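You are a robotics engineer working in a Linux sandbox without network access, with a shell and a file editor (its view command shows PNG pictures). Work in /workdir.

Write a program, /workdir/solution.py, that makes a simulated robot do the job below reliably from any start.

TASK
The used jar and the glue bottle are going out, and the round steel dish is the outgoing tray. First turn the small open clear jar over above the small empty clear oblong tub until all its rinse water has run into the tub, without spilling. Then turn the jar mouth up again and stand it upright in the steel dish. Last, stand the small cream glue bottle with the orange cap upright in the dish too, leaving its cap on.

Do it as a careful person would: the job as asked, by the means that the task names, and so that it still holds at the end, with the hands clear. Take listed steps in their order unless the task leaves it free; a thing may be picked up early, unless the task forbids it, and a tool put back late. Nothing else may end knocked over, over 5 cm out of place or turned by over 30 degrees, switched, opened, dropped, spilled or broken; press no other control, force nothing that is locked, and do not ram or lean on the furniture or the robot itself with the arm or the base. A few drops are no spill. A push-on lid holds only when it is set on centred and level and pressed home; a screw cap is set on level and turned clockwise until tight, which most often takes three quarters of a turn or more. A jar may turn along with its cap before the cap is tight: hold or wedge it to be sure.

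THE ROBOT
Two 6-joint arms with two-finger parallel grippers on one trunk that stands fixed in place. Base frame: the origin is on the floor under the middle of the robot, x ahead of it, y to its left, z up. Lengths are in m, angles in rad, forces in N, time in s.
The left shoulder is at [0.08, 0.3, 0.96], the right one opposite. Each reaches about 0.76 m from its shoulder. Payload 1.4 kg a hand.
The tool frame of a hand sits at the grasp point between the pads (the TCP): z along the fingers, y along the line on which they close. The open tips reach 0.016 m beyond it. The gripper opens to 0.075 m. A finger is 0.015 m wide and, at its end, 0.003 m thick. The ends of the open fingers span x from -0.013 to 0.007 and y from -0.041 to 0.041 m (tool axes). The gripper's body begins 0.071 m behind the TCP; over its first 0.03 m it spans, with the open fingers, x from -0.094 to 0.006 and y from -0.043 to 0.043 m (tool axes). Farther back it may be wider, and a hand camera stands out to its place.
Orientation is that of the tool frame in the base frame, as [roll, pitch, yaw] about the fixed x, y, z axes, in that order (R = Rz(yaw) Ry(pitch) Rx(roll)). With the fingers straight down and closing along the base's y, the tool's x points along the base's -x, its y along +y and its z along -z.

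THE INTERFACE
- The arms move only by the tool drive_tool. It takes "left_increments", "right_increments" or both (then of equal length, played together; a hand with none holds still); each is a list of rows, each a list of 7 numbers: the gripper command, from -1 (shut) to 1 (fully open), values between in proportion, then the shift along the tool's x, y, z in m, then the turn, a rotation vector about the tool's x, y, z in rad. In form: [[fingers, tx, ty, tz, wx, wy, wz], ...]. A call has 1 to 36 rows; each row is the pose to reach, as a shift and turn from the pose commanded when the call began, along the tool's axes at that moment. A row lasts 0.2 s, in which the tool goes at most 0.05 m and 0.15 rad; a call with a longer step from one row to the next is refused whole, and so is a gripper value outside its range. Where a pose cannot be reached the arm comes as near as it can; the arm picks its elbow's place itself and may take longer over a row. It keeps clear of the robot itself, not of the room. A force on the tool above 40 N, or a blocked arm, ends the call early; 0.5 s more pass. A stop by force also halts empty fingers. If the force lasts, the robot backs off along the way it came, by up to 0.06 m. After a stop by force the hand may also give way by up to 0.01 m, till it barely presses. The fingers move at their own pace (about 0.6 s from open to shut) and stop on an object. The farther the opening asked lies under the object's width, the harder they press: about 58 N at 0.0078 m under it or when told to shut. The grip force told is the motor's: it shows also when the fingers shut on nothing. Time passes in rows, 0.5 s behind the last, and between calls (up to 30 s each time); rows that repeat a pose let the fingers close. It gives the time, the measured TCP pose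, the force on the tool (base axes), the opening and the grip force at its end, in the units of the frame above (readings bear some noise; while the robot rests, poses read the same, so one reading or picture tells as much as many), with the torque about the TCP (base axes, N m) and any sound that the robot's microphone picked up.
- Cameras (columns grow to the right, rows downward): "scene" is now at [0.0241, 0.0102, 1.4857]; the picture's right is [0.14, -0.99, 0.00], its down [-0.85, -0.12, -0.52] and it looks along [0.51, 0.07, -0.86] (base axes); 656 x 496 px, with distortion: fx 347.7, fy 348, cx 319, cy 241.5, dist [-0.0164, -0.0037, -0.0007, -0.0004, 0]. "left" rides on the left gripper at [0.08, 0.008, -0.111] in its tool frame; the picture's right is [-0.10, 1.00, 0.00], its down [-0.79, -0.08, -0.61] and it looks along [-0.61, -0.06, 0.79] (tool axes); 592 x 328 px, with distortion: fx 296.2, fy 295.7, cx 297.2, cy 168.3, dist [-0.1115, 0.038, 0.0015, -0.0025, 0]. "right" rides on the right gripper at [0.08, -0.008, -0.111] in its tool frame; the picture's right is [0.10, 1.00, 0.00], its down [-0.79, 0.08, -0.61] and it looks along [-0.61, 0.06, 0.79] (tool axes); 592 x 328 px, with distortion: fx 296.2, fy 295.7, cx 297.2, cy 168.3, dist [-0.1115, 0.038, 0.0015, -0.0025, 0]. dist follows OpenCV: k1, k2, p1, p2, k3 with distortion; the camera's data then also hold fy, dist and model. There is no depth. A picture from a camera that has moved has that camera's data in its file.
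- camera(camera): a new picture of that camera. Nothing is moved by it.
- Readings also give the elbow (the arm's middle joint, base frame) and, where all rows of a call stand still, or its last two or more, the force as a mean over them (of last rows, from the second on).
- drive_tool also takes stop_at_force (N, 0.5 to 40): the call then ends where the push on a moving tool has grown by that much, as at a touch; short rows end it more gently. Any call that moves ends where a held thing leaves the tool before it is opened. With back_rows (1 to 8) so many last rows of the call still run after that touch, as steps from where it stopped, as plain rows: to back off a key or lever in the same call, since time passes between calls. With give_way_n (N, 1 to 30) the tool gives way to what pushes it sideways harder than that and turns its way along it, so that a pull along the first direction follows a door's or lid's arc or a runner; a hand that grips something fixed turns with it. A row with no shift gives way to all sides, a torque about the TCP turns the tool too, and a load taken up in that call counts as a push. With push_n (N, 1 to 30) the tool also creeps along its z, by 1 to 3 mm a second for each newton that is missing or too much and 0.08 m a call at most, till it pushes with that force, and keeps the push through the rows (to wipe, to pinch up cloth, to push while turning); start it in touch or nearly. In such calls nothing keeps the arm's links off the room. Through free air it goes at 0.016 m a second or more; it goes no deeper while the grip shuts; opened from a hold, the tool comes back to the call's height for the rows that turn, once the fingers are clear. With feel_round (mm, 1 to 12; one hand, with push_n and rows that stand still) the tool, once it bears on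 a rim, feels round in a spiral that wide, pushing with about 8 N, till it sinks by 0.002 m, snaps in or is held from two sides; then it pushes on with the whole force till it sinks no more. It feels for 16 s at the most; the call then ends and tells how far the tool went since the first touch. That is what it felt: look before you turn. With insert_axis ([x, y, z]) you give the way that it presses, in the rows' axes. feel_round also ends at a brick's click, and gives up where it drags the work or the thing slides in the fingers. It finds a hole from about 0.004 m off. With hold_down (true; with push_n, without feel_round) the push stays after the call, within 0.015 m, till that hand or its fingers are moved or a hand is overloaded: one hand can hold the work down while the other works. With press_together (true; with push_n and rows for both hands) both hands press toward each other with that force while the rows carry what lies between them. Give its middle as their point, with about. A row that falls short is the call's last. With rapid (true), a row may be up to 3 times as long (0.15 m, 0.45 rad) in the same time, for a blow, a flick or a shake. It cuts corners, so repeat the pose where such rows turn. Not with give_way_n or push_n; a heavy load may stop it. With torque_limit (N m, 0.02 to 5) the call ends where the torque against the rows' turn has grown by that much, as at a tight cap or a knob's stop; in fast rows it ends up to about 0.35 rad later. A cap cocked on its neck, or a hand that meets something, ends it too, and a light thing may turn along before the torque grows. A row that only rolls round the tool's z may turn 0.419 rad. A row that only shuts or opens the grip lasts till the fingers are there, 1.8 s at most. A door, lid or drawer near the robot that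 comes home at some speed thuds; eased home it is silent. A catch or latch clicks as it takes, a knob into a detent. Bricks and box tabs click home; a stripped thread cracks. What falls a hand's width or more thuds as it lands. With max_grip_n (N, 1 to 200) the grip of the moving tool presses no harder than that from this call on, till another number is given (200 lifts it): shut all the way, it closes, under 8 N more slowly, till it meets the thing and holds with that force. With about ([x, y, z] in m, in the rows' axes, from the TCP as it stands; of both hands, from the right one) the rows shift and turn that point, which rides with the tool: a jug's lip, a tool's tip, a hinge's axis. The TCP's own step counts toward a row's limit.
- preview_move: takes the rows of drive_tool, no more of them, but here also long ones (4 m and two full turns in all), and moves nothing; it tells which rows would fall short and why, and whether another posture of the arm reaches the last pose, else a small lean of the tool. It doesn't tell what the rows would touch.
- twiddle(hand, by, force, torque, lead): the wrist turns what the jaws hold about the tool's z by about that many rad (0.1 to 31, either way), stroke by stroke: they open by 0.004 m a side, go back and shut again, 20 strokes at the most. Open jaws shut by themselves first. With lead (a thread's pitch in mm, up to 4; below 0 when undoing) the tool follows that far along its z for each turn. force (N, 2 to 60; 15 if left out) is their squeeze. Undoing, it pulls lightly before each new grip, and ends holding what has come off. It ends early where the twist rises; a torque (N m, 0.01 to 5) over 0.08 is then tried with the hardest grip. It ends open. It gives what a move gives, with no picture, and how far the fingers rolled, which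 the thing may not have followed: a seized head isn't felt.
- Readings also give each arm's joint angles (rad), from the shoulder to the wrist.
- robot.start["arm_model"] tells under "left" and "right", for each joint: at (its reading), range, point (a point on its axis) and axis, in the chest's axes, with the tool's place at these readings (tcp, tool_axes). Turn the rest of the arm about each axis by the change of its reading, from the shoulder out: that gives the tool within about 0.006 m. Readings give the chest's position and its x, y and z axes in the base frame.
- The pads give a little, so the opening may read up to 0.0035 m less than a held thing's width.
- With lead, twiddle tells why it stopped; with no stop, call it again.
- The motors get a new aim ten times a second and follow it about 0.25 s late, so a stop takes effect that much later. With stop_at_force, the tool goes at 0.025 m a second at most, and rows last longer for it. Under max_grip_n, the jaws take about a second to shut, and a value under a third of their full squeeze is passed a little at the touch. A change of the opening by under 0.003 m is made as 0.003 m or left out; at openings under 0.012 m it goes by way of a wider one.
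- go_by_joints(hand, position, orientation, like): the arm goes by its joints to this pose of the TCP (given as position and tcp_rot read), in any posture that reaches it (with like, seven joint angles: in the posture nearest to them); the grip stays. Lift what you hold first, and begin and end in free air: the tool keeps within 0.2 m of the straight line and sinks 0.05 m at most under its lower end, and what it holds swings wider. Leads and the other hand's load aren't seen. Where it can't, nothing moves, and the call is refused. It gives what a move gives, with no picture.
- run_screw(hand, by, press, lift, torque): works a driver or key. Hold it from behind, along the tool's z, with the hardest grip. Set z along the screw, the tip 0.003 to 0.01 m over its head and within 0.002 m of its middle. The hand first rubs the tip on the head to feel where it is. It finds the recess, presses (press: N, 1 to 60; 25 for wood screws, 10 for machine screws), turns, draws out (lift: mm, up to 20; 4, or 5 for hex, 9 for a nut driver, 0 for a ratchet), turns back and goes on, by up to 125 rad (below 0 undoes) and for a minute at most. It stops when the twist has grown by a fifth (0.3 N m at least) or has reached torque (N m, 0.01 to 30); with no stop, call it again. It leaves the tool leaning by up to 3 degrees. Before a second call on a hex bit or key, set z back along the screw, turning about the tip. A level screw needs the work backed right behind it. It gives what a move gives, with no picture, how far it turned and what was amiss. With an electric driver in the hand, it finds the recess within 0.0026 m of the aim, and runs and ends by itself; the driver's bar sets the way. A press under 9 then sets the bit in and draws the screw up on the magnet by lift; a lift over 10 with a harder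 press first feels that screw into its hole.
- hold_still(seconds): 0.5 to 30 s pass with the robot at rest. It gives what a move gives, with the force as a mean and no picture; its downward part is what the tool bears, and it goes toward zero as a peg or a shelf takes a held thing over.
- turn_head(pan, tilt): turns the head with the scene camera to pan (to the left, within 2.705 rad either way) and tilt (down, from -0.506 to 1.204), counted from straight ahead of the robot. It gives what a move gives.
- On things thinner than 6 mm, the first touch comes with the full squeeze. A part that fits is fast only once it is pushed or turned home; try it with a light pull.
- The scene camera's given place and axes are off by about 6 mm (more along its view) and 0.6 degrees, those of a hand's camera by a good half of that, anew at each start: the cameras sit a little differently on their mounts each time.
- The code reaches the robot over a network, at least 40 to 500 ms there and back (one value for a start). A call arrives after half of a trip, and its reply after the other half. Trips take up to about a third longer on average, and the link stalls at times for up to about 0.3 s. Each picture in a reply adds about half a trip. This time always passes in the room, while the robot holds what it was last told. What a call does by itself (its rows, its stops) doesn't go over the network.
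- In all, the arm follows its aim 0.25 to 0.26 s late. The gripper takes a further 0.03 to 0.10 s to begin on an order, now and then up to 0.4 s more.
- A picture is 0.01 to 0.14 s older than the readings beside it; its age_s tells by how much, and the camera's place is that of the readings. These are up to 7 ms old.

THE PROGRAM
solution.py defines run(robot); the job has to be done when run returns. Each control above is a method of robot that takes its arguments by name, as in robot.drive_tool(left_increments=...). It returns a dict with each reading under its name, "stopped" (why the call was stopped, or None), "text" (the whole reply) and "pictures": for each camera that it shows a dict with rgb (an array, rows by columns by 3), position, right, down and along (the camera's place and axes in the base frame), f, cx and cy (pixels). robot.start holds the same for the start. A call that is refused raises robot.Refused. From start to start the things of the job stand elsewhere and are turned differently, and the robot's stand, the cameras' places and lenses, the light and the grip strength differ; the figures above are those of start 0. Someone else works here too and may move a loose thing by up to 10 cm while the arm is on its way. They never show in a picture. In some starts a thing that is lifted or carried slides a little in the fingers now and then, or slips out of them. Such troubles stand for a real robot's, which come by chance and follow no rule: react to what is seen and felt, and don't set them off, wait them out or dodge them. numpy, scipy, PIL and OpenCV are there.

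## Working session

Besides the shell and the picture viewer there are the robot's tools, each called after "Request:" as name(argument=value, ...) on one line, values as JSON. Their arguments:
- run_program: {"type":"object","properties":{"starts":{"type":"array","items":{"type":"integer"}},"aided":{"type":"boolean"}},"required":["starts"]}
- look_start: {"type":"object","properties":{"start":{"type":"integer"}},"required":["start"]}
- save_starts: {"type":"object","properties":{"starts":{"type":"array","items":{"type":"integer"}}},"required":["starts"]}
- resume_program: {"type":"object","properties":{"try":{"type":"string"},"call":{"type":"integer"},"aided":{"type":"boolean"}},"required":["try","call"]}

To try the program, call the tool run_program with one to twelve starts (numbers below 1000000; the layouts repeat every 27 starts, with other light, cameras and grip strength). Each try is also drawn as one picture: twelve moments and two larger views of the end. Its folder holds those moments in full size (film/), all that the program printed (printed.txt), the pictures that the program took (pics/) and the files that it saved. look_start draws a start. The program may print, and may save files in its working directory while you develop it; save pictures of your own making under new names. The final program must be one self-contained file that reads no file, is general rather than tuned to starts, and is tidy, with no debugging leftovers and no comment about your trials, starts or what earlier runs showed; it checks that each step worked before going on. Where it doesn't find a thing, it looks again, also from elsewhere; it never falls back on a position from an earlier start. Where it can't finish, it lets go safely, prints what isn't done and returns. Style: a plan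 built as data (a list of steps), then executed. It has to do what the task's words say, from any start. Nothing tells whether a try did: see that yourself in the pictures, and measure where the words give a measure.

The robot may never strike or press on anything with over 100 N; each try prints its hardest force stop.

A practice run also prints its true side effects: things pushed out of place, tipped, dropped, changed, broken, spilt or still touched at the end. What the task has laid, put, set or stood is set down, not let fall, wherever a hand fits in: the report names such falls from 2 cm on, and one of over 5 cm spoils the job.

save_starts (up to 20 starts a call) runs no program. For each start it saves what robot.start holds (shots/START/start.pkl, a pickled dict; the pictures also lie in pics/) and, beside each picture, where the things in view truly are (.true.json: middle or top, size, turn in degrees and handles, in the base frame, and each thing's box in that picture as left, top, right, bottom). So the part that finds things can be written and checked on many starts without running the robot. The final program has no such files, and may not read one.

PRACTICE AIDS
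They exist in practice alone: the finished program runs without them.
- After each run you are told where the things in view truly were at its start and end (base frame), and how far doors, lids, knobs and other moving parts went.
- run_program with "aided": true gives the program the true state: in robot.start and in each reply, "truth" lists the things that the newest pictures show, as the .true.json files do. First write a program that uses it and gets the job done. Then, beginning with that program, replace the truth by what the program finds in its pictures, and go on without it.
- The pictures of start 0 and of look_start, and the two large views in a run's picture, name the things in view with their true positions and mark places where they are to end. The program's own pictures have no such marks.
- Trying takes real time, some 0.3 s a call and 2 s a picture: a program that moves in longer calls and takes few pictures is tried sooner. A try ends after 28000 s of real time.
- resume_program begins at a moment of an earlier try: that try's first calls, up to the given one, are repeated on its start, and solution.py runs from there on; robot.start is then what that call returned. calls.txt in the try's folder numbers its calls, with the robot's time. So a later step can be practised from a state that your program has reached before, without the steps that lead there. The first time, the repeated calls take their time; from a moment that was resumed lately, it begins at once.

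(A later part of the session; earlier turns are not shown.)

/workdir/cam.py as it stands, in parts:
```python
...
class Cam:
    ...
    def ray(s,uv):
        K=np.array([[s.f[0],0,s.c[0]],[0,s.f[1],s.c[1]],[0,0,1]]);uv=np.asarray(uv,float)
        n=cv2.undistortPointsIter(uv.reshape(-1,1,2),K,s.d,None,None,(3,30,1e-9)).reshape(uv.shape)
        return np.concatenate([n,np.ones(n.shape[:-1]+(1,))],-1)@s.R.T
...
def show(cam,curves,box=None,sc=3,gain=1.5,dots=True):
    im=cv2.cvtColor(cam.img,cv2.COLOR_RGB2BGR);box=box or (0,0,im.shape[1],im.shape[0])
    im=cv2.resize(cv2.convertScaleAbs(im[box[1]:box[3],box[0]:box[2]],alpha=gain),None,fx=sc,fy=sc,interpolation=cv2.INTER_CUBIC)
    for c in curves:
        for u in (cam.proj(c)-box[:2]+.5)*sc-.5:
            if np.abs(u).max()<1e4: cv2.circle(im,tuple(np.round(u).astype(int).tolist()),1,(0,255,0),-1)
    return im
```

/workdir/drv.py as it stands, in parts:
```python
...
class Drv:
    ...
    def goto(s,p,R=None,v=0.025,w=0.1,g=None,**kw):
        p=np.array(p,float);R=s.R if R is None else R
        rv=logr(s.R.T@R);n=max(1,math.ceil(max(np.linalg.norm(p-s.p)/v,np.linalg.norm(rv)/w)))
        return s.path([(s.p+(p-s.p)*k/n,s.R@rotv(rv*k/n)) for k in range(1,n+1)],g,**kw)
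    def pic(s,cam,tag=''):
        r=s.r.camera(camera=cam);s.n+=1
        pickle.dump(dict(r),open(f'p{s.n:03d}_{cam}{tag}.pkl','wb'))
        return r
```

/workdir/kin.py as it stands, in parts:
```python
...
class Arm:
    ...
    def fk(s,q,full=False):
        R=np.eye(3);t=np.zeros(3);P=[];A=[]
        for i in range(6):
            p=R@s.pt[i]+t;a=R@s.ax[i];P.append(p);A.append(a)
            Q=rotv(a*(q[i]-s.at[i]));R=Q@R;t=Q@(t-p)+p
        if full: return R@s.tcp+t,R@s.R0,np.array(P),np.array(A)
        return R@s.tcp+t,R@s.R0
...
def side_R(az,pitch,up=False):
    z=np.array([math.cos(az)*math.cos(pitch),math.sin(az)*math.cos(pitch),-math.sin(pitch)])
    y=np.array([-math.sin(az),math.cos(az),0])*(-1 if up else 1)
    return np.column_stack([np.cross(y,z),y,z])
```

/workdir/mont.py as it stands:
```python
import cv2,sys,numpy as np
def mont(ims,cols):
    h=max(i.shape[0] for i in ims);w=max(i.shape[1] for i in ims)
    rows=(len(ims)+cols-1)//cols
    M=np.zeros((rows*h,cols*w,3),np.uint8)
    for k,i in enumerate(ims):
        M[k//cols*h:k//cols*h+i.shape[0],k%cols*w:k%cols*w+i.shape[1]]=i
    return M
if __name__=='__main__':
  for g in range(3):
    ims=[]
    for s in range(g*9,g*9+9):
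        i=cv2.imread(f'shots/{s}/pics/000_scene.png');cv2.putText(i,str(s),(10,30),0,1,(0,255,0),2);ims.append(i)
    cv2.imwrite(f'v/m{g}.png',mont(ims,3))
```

View /workdir/v/a.png

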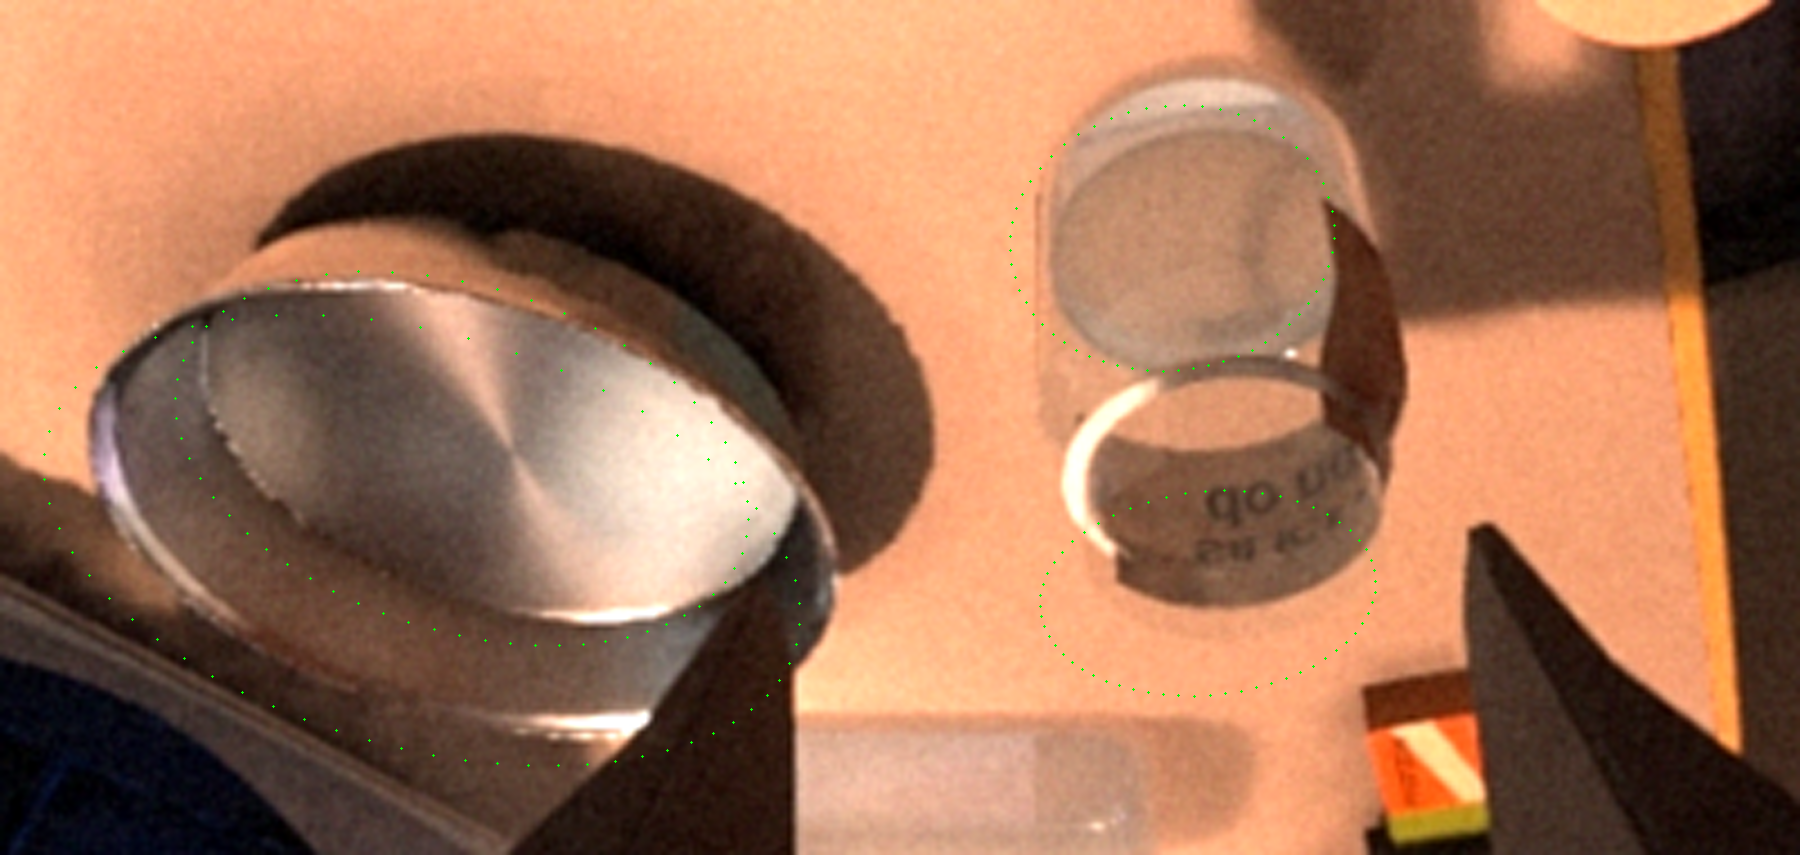

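```bash
cd /workdir; cat > probe2.py <<'E'
def run(robot):
    np.set_printoptions(suppress=True,linewidth=200)
    d=Drv(robot)
    T={t['name']:t for t in robot.start['truth']}
    j=np.array(T['silica gel jar']['centre'])
    d.goto([0.40,0.3,0.95])
    a=math.radians
    R=side_R(a(-60),a(36));h=np.array([math.cos(a(-60)),math.sin(a(-60)),0])
    d.goto(j-0.08*h+[0,0,0.12],R);d.pic('left')
    d.goto(j-0.08*h+[0,0,0.06],R);d.pic('left')
    d.goto(j-0.08*h+[0,0,0.005],R);d.pic('left');d.pic('scene')
    d.goto(j-0.055*h+[0,0,0.005],R);d.pic('left')
    d.goto(j-0.055*h+[0,0,0.15],R)
    d.goto([0.47,0.03,0.92],side_R(a(-60),a(70)));d.pic('left')
    d.goto([0.47,-0.03,0.87],side_R(a(-30),a(100)));d.pic('left')
    d.goto([0.60,0.0,0.92],side_R(a(-30),a(65)));d.pic('left')
    d.goto([0.45,0.15,0.95],side_R(a(-30),a(65)));d.pic('left')
    d.goto([0.36,0.25,0.9],side_R(a(-45),a(45)));d.pic('left')
E
cat kin.py drv.py probe2.py > solution.py
```

```text
(no output)
```

Request:
run_program(starts=[0], aided=true)

```text
start 0: the program ran to its end; ended at 20 s after 21 calls; force stops 0; side effects: glue bottle tipped; picture: runs/004_start0/film.png
truly, at the start (base frame, m): silica gel jar middle [0.499, 0.134, 0.784], turned 115.0 degrees; dry box middle [0.67, -0.032, 0.77], turned -119.0 degrees; nut dish top [0.483, -0.026, 0.754], turned 17.0 degrees; small glue bottle middle [0.403, 0.206, 0.795], turned -143.0 degrees; glue bottle cap middle [0.403, 0.206, 0.842], turned -143.0 degrees; grey note card middle [0.483, -0.288, 0.842], its own corners [[0.418, -0.267, 0.745], [0.542, -0.257, 0.744], [0.547, -0.303, 0.939], [0.423, -0.313, 0.94]], 27% lying open; duct tape roll middle [0.5, -0.328, 0.824], turned 0.0 degrees; parts leaflet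 middle [0.543, -0.253, 0.849], its own corners [[0.411, -0.235, 0.744], [0.611, -0.343, 0.744], [0.614, -0.344, 0.954], [0.411, -0.225, 0.954]], 5% lying open; bubble mailer middle [0.543, -0.208, 0.894], its own corners [[0.444, -0.215, 0.744], [0.642, -0.215, 0.744], [0.642, -0.215, 1.044], [0.444, -0.215, 1.044]], 3% lying open; clear tool box middle [0.548, -0.282, 0.805], turned -90.0 degrees; near blue lid flap middle [0.552, -0.413, 0.841], turned to 222.0 degrees (shut 0.0, open 222.0); rear blue lid flap middle [0.544, -0.175, 0.83], turned to 258.0 degrees (shut 0.0, open 258.0); white gauge strip middle [0.518, -0.447, 0.741], its own corners [[0.482, -0.475, 0.74], [0.563, -0.439, 0.74], [0.554, -0.419, 0.74], [0.473, -0.455, 0.74]], 100% lying open; steel parts dish middle [0.483, -0.026, 0.761], turned 17.0 degrees; fuse case middle [0.655, -0.294, 0.774], turned -90.0 degrees; nozzle pack middle [0.728, 0.128, 0.749], turned -8.0 degrees
truly, at the end (base frame, m): silica gel jar middle [0.499, 0.134, 0.784], turned 115.0 degrees; dry box middle [0.67, -0.032, 0.77], turned -119.0 degrees; nut dish top [0.483, -0.026, 0.754], turned 17.0 degrees; small glue bottle middle [0.359, 0.216, 0.756], turned -109.0 degrees; glue bottle cap middle [0.404, 0.201, 0.756], turned -109.0 degrees; grey note card middle [0.483, -0.288, 0.842], its own corners [[0.418, -0.267, 0.745], [0.542, -0.257, 0.744], [0.547, -0.303, 0.939], [0.423, -0.313, 0.94]], 27% lying open; duct tape roll middle [0.5, -0.328, 0.824], turned 0.0 degrees; parts leaflet middle [0.543, -0.253, 0.849], its own corners [[0.411, -0.235, 0.744], [0.611, -0.343, 0.744], [0.614, -0.344, 0.954], [0.411, -0.225, 0.954]], 5% lying open; bubble mailer middle [0.543, -0.208, 0.894], its own corners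 [[0.444, -0.215, 0.744], [0.642, -0.215, 0.744], [0.642, -0.215, 1.044], [0.444, -0.215, 1.044]], 3% lying open; clear tool box middle [0.548, -0.282, 0.805], turned -90.0 degrees; near blue lid flap middle [0.552, -0.413, 0.841], turned to 222.0 degrees (shut 0.0, open 222.0); rear blue lid flap middle [0.544, -0.175, 0.83], turned to 258.0 degrees (shut 0.0, open 258.0); white gauge strip middle [0.518, -0.447, 0.741], its own corners [[0.482, -0.475, 0.74], [0.563, -0.439, 0.74], [0.554, -0.419, 0.74], [0.473, -0.455, 0.74]], 100% lying open; nozzle pack middle [0.728, 0.128, 0.749], turned -8.0 degrees; steel parts dish middle [0.483, -0.026, 0.761], turned 17.0 degrees; fuse case middle [0.655, -0.294, 0.774], turned -90.0 degrees
truly, parts that move: near blue lid flap turns from 0 (shut) to 222 (open) degrees: 222 at the start, 222 to 222 on the way, 222 at the end; rear blue lid flap turns from 0 (shut) to 258 (open) degrees: 258 at the start, 258 to 258 on the way, 258 at the end; big laptop escape key slides from 0 (shut) to 2 (open) mm: -0 at the start, -0 to -0 on the way, -0 at the end; small printer start button slides from 0 (shut) to 2 (open) mm: -0 at the start, -0 to -0 on the way, -0 at the end
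  0.3] q [ 0.01  0.22  2.07  0.24  0.81 -0.78] F [-3.3, -0.3, 2.1] w 0.075 0.1 None []
t 5.8 cmd [0.459  0.2033 0.844 ] err [ 1.4 -0.1  4.5] [ 0.3 -0.3  0.3] q [ 0.01  0.35  2.17 -0.    0.81 -0.78] F [1.7, -1.5, 0.6] w 0.075 0.0 None []
t 7.0 cmd [0.459  0.2033 0.789 ] err [ 0.1 -4.   3.5] [-1.1 -0.3 -0.2] q [ 0.01  0.53  2.22 -0.23  0.78 -0.77] F [1.1, -0.8, 0.7] w 0.075 0.1 None []
t 8.0 cmd [0.4715 0.1816 0.789 ] err [-1.8  0.7  2.1] [-0.2 -0.1 -0. ] q [ 0.06  0.56  2.18 -0.25  0.83 -0.72] F [-4.4, 0.7, 1.6] w 0.075 0.1 None []
t 9.8 cmd [0.4715 0.1816 0.934 ] err [-3.   0.2 -5. ] [-0.1  0.6 -0.1] q [ 0.07  0.22  1.98  0.3   0.83 -0.72] F [-1.0, -0.7, -2.2] w 0.075 0.0 None []
t 11.8 cmd [0.47 0.03 0.92] err [-0.2  0.   3.8] [-0.5 -0.2 -0.5] q [ 0.56  0.75  1.01  1.06  1.4  -0.46] F [-5.7, 4.9, -2.3] w 0.075 0.2 None []
t 13.2 cmd [ 0.47 -0.03  0.87] err [ 0.  41.7 36.5] [-14.9 -15.3 -20.2] q [ 0.61  1.16  0.3   1.5   1.49 -0.26] F [3.6, -2.9, -0.8] w 0.075 0.1 None []
t 15.3 cmd [0.6  0.   0.92] err [-13.5  13.3  58.4] [-13.9 -14.2 -19.9] q [ 0.43  0.91  0.66  0.85  1.24 -0.31] F [-7.2, 3.1, -3.7] w 0.075 0.1 None []
t 17.7 cmd [0.45 0.15 0.95] err [ 50.4  54.3 -17.7] [-14.4 -14.1 -19.7] q [ 0.07  0.33  1.75  0.48  1.01 -0.62] F [5.3, -0.8, 0.2] w 0.075 0.1 None []
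t 19.8 cmd [0.36 0.25 0.9 ] err [111.1  44.3 -43.4] [-12.3 -13.7 -18.5] q [-0.3   0.46  2.03  0.27  0.51 -1.2 ] F [1.4, 0.3, 0.3] w 0.075 0.1 stopped in row 6 (left hand): the arm was blocked; the commanded pose is now the measured one []
time: 19.8
left_position: [0.4711, 0.2943, 0.8566]
left_tcp_rot: [2.995, 1.094, 1.911]
left_ft_force: [1.4, 0.3, 0.3]
left_wrist_torque: [-0.03, 0.04, -0.05]
left_grip_width: 0.075
left_grasp_force: 0.1
left_joint angles: [-0.295, 0.457, 0.0, 2.028, 0.267, 0.511, -1.204]
left_elbow: [0.1909, 0.3401, 1.1969]
right_position: [0.3068, -0.2998, 0.8845]
right_tcp_rot: [-3.137, 0.005, -3.133]
right_ft_force: [-0.1, 1.1, -0.4]
right_wrist_torque: [0.01, 0.01, -0.05]
right_grip_width: 0.075
right_grasp_force: 0.1
right_joint angles: [0.005, 0.138, 0.0, 2.065, 0.932, 1.576, -0.003]
right_elbow: [0.1159, -0.3, 1.2208]
left joints allow a turn about the tool's z of: [0.698, -3.491]
the left forearm leant on something, up to 32 N
chest position: [-0.0001, 0.0, 0.9601]
chest axes: [[1.0, 0.0, 0.0], [0.0, 1.0, 0.0], [0.0, 0.0, 1.0]]
head pan, tilt: [0.145, 1.03]
stops so far: 1
stopped in row 6 (left hand): the arm was blocked; the commanded pose is now the measured one
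```

```bash
cd /workdir; python3 -c "
from cam import *;import pickle,glob
from mont import mont
from kin import *
st=pickle.load(open('shots/0/start.pkl','rb'));a=Arm(st)
print(a.fk([-0.295,0.457,2.028,0.267,0.511,-1.204],True)[2].round(3))
ims=[]
for f in sorted(glob.glob('runs/004_start0/p*left.pkl'))[:6]:
    c=Cam(pickle.load(open(f,'rb'))['pictures']['left'])
    ims.append(show(c,[],None,1.6,1.4)[::-1,::-1])
cv2.imwrite('v/a.png',mont(ims,2))
"
```

```text
[[0.06  0.3   0.919]
 [0.079 0.306 0.96 ]
 [0.191 0.34  1.197]
 [0.379 0.397 1.04 ]
 [0.441 0.416 0.986]
 [0.421 0.378 0.955]]
```

View /workdir/v/a.png

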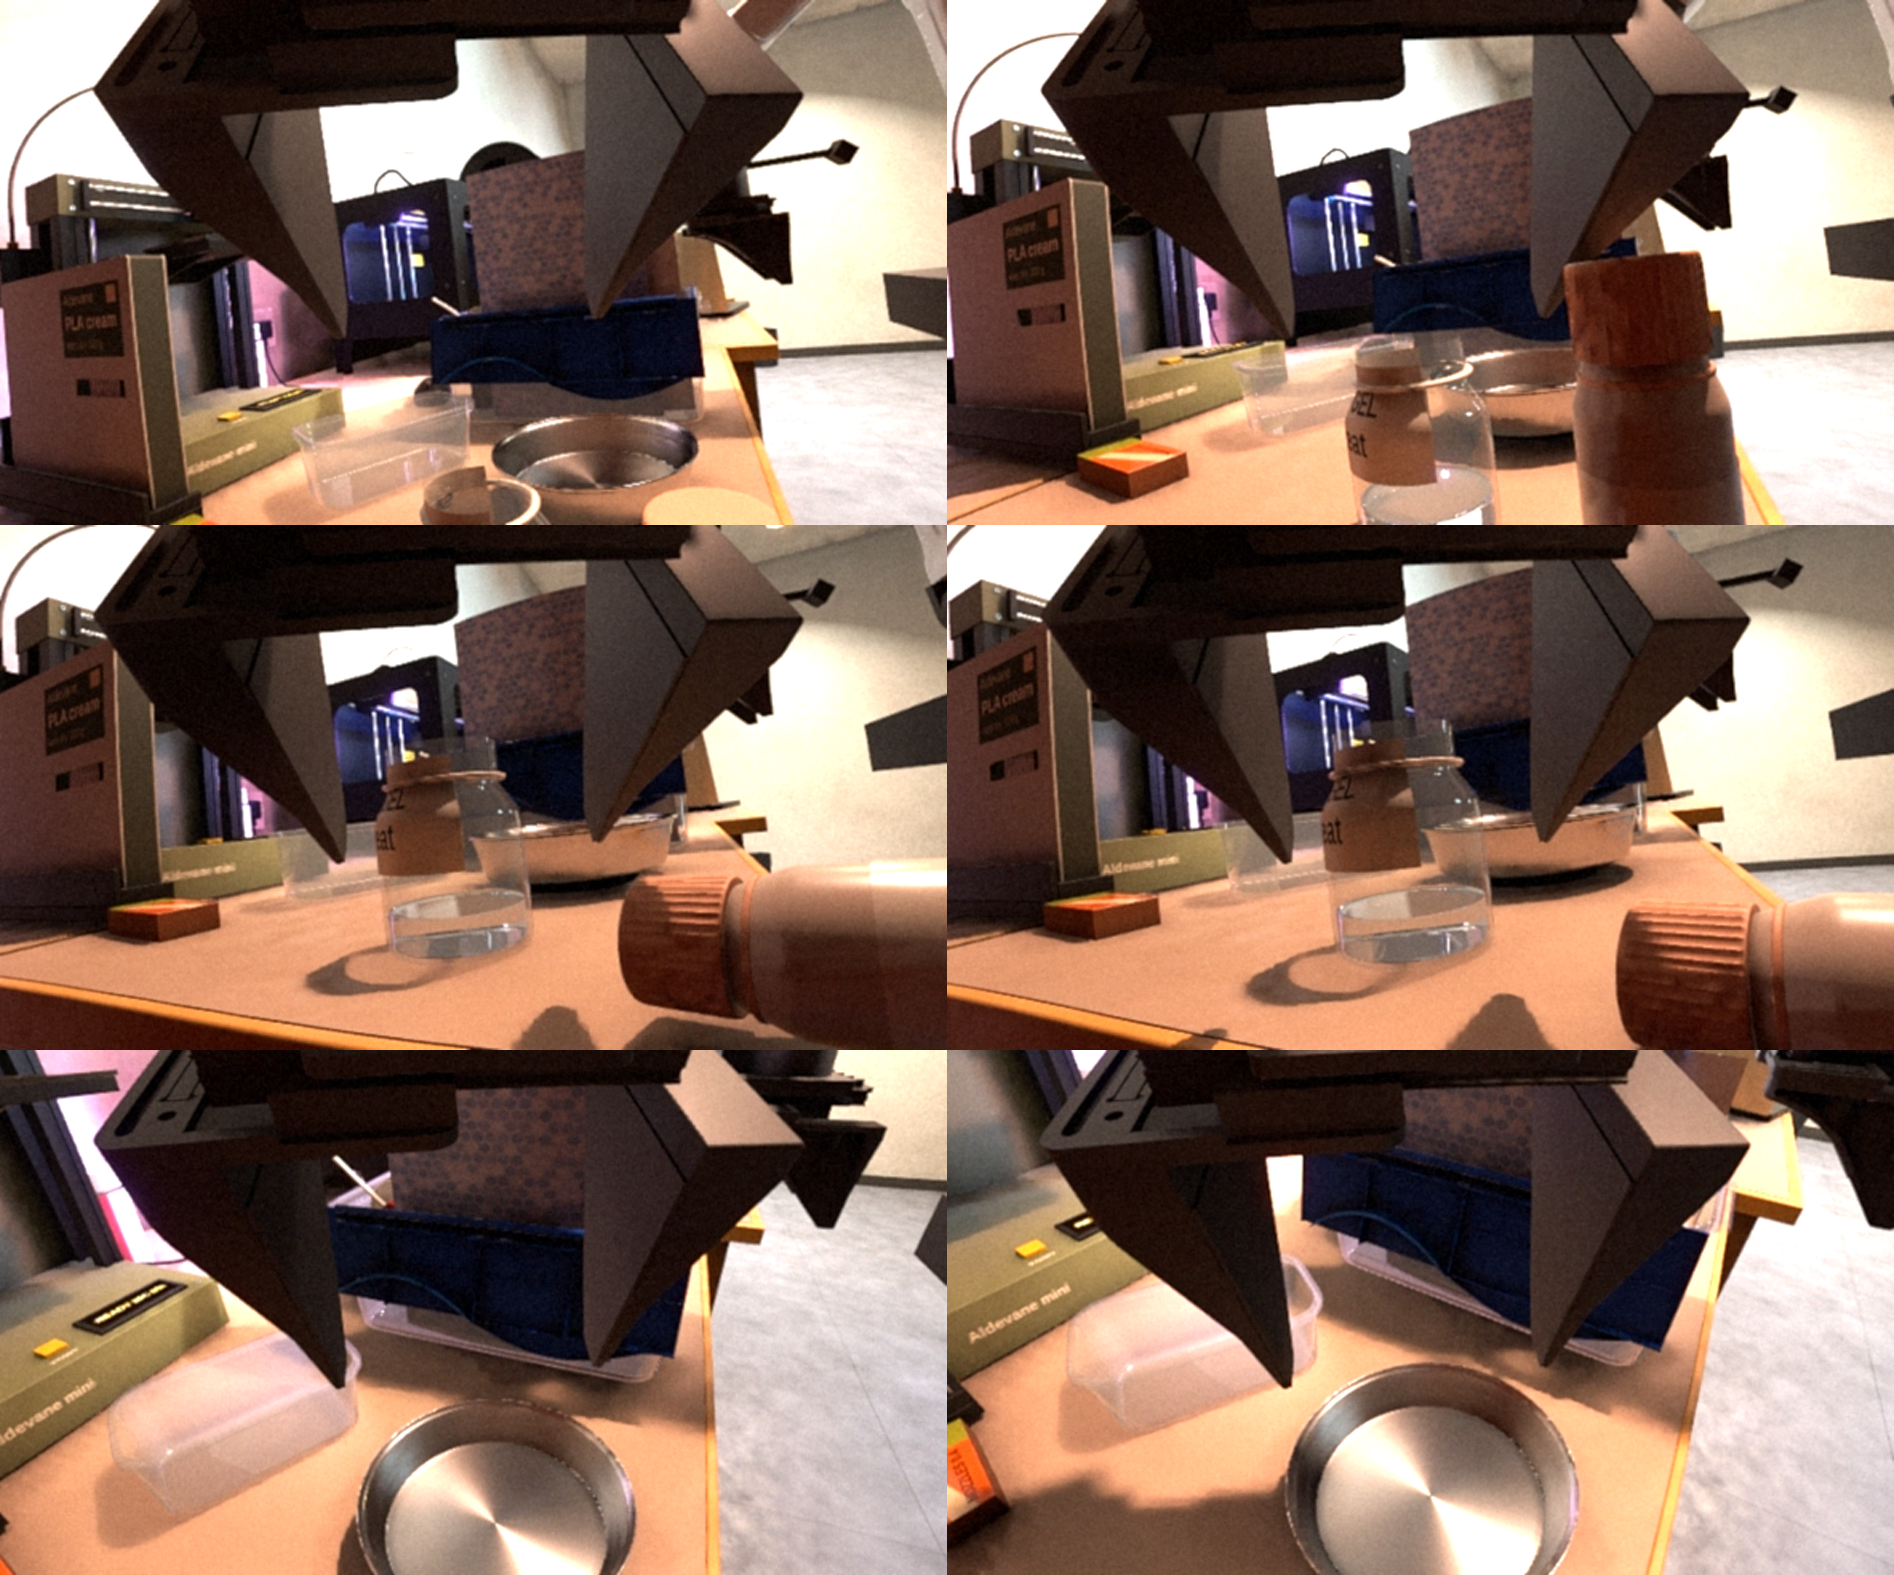

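```bash
cd /workdir; cat > grid.py <<'E'
import cv2,numpy as np
def grid(img,box,sc,gain=1.5,step=10,gamma=1.0):
    im=cv2.cvtColor(img,cv2.COLOR_RGB2BGR)[box[1]:box[3],box[0]:box[2]]
    im=(255*np.clip(gain*(im/255.)**gamma,0,1)).astype(np.uint8)
    im=cv2.resize(im,None,fx=sc,fy=sc,interpolation=cv2.INTER_CUBIC)
    for x in range(-(-box[0]//step)*step,box[2],step):
        for y in range(-(-box[1]//step)*step,box[3],step):
            cv2.circle(im,(int((x-box[0]+.5)*sc),int((y-box[1]+.5)*sc)),1,(0,255,0),-1)
        if x%(2*step)==0:cv2.putText(im,str(x),(int((x-box[0]+.5)*sc)-12,12),0,.4,(0,255,255),1)
    for y in range(-(-box[1]//step)*step,box[3],step):
        if y%(2*step)==0:cv2.putText(im,str(y),(0,int((y-box[1]+.5)*sc)+4),0,.4,(0,255,255),1)
    return im
E
python3 -c "
from cam import *;import pickle,glob
from grid import grid
from mont import mont
F=sorted(glob.glob('runs/004_start0/p*left.pkl'))
c=Cam(pickle.load(open(F[3],'rb'))['pictures']['left'])
a=grid(c.img,(230,40,380,220),5,1.3,10,.7)
c=Cam(pickle.load(open('runs/003_start0/p003_left.pkl','rb'))['pictures']['left'])
b=grid(c.img,(80,100,550,328),2.2,1.6,10,.6)
cv2.imwrite('v/a.png',np.hstack([a,np.vstack([b,np.zeros((a.shape[0]-b.shape[0],b.shape[1],3),np.uint8)])]))
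"
```

```text
(no output)
```

View /workdir/v/a.png

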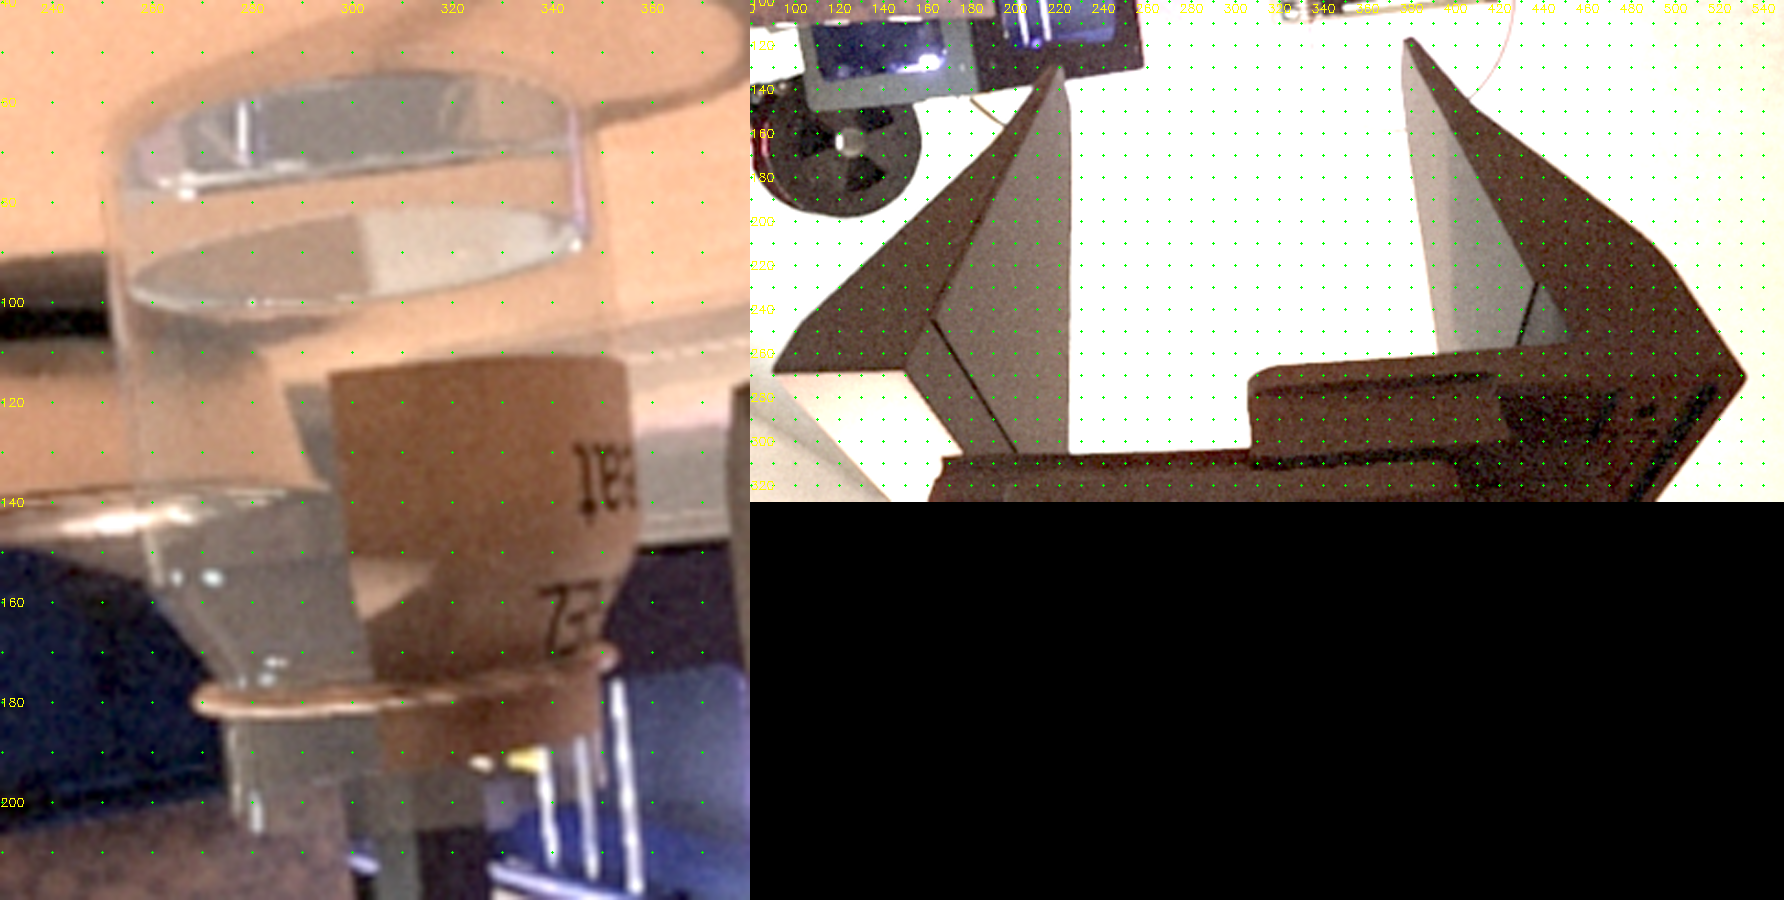

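```bash
cd /workdir; python3 -c "
from cam import *;import pickle,glob,json
from kin import *
np.set_printoptions(precision=4,suppress=True,linewidth=200)
r=pickle.load(open('runs/003_start0/p003_left.pkl','rb'));c=Cam(r['pictures']['left'])
p=np.array(r['left_position']);R=Rot.from_euler('xyz',r['left_tcp_rot']).as_matrix()
c.p=R.T@(c.p-p);c.R=R.T@c.R;print(c.p,c.R)
def on(uv,ax,val):
    d=c.ray(np.array(uv,float));return c.p+d*(val-c.p[ax])/d[ax]
for uv in [(221,129),(225,150),(225,200),(225,250),(225,304),(208,155),(185,197),(162,244),(150,268),(177,305)]: print('L',uv,on(uv,1,-0.0375))
for uv in [(378,117),(377,135),(385,200),(392,258),(437,227),(451,254)]: print('R',uv,on(uv,1,0.0375))
for uv in [(90,268),(102,247),(150,205),(195,160),(218,130),(533,270),(495,214),(450,180),(405,145),(307,272),(380,117)]: print('face',uv,on(uv,0,0.006))
# table edges etc
for s in [0,1,7,12,15,25]:
    d=pickle.load(open(f'shots/{s}/start.pkl','rb'));c=Cam(d['pictures']['scene'])
    t={x['name']:x for x in json.load(open(f'shots/{s}/pics/000_scene.true.json'))['things']}
    print(s,t['clear tool box']['centre'],c.f,c.c,c.d,c.img.shape,c.p, Cam(d['pictures']['left']).f,d['pictures']['left']['rgb'].shape)
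d=pickle.load(open('shots/12/start.pkl','rb'));c=Cam(d['pictures']['scene'])
from grid import grid
cv2.imwrite('v/a.png',grid(c.img,(150,0,480,370),3.4,1.2,10,.7))
"
```

```text
Traceback (most recent call last):
  File "<string>", line 6, in <module>
    p=np.array(r['left_position']);R=Rot.from_euler('xyz',r['left_tcp_rot']).as_matrix()
               ~^^^^^^^^^^^^^^^^^
KeyError: 'left_position'
```

View /workdir/v/a.png

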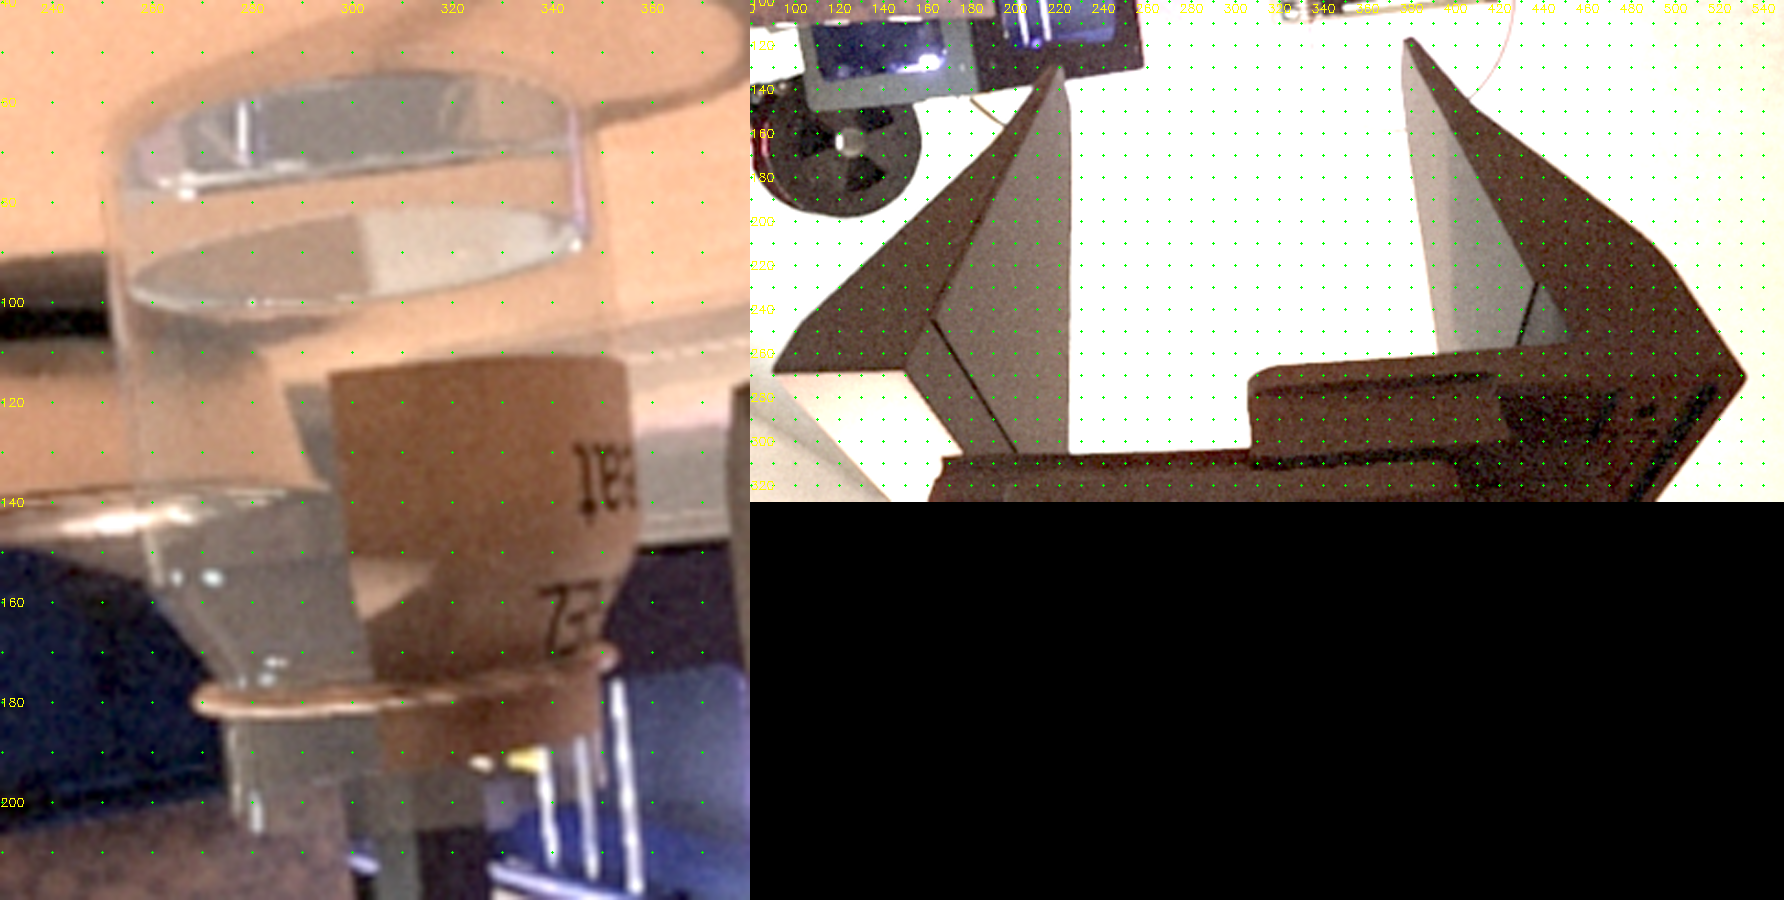

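```bash
cd /workdir; python3 -c "
from cam import *;import pickle,glob,json
from kin import *
np.set_printoptions(precision=4,suppress=True,linewidth=200)
print({k:v for k,v in pickle.load(open('runs/003_start0/p003_left.pkl','rb')).items() if k not in ('pictures','truth')})
r=pickle.load(open('shots/0/start.pkl','rb'));c=Cam(r['pictures']['left'])
p=np.array(r['left_position']);R=Rot.from_euler('xyz',r['left_tcp_rot']).as_matrix()
c.p=R.T@(c.p-p);c.R=R.T@c.R;print(c.p,c.R)
def on(uv,ax,val):
    d=c.ray(np.array(uv,float));return c.p+d*(val-c.p[ax])/d[ax]
for uv in [(221,129),(225,150),(225,200),(225,250),(225,304),(208,155),(185,197),(162,244),(150,268),(177,305)]: print('L',uv,on(uv,1,-0.0375))
for uv in [(378,117),(377,135),(385,200),(392,258),(437,227),(451,254)]: print('R',uv,on(uv,1,0.0375))
for uv in [(90,268),(102,247),(150,205),(195,160),(218,130),(533,270),(495,214),(450,180),(405,145),(307,272),(380,117)]: print('face',uv,on(uv,0,0.006))
for s in [0,1,7,12,15,25]:
    d=pickle.load(open(f'shots/{s}/start.pkl','rb'));c=Cam(d['pictures']['scene'])
    t={x['name']:x for x in json.load(open(f'shots/{s}/pics/000_scene.true.json'))['things']}
    print(s,t['clear tool box']['centre'],c.f,c.c,c.d,c.img.shape,c.p, Cam(d['pictures']['left']).f,d['pictures']['left']['rgb'].shape)
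d=pickle.load(open('shots/12/start.pkl','rb'));c=Cam(d['pictures']['scene'])
from grid import grid
cv2.imwrite('v/a.png',grid(c.img,(150,0,480,370),3.0,1.2,10,.7))
"
```

```text
{'stopped': None, 'text': 'taken', 'taken': ''}
[ 0.0807  0.0076 -0.1095] [[-0.0982 -0.787  -0.6091]
 [ 0.9952 -0.0776 -0.0601]
 [ 0.     -0.612   0.7908]]
L (221, 129) [ 0.0107 -0.0375  0.0184]
L (225, 150) [-0.0001 -0.0375  0.0154]
L (225, 200) [-0.0159 -0.0375 -0.0049]
L (225, 250) [-0.0302 -0.0375 -0.0241]
L (225, 304) [-0.0441 -0.0375 -0.0438]
L (208, 155) [ 0.0124 -0.0375 -0.0066]
L (185, 197) [ 0.0157 -0.0375 -0.0363]
L (162, 244) [ 0.0172 -0.0375 -0.0575]
L (150, 268) [ 0.0179 -0.0375 -0.066 ]
L (177, 305) [-0.002  -0.0375 -0.0659]
R (378, 117) [0.0156 0.0375 0.0079]
R (377, 135) [0.0064 0.0375 0.0075]
R (385, 200) [-0.0134  0.0375 -0.0154]
R (392, 258) [-0.0288  0.0375 -0.0351]
R (437, 227) [ 0.0209  0.0375 -0.0608]
R (451, 254) [ 0.0216  0.0375 -0.0696]
face (90, 268) [ 0.006  -0.0676 -0.057 ]
face (102, 247) [ 0.006  -0.0678 -0.0485]
face (150, 205) [ 0.006  -0.0578 -0.0287]
face (195, 160) [ 0.006  -0.0472 -0.0002]
face (218, 130) [ 0.006  -0.042   0.0261]
face (533, 270) [ 0.006   0.0658 -0.0666]
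face (495, 214) [ 0.006   0.0659 -0.0454]
face (450, 180) [ 0.006   0.0579 -0.027 ]
face (405, 145) [ 0.006   0.048  -0.0017]
face (307, 272) [ 0.006   0.003  -0.0615]
face (380, 117) [0.006  0.0429 0.0252]
0 [0.548, -0.282, 0.805] [347.7 348. ] [319.  241.5] [-0.0164 -0.0037 -0.0007 -0.0004  0.    ] (496, 656, 3) [0.0241 0.0102 1.4857] [296.2 295.7] (328, 592, 3)
1 [0.498, -0.232, 0.805] [312.1 312.4] [319.  241.5] [-0.0164 -0.0037 -0.0007 -0.0004  0.    ] (496, 656, 3) [ 0.0367 -0.0061  1.5009] [296.2 295.7] (328, 592, 3)
7 [0.448, -0.232, 0.805] [302.2 302.4] [319.  241.5] [-0.0164 -0.0037 -0.0007 -0.0004  0.    ] (496, 656, 3) [0.0197 0.0296 1.487 ] [296.2 295.7] (328, 592, 3)
12 [0.498, -0.232, 0.805] [364.7 365. ] [319.  241.5] [-0.0164 -0.0037 -0.0007 -0.0004  0.    ] (496, 656, 3) [0.0244 0.0006 1.4853] [296.2 295.7] (328, 592, 3)
15 [0.498, -0.232, 0.805] [364.7 365. ] [319.  241.5] [-0.0164 -0.0037 -0.0007 -0.0004  0.    ] (496, 656, 3) [0.0181 0.0154 1.4811] [296.2 295.7] (328, 592, 3)
25 [0.448, -0.282, 0.805] [305.7 306. ] [319.  241.5] [-0.0164 -0.0037 -0.0007 -0.0004  0.    ] (496, 656, 3) [ 0.0197 -0.0003  1.4809] [296.2 295.7] (328, 592, 3)
```

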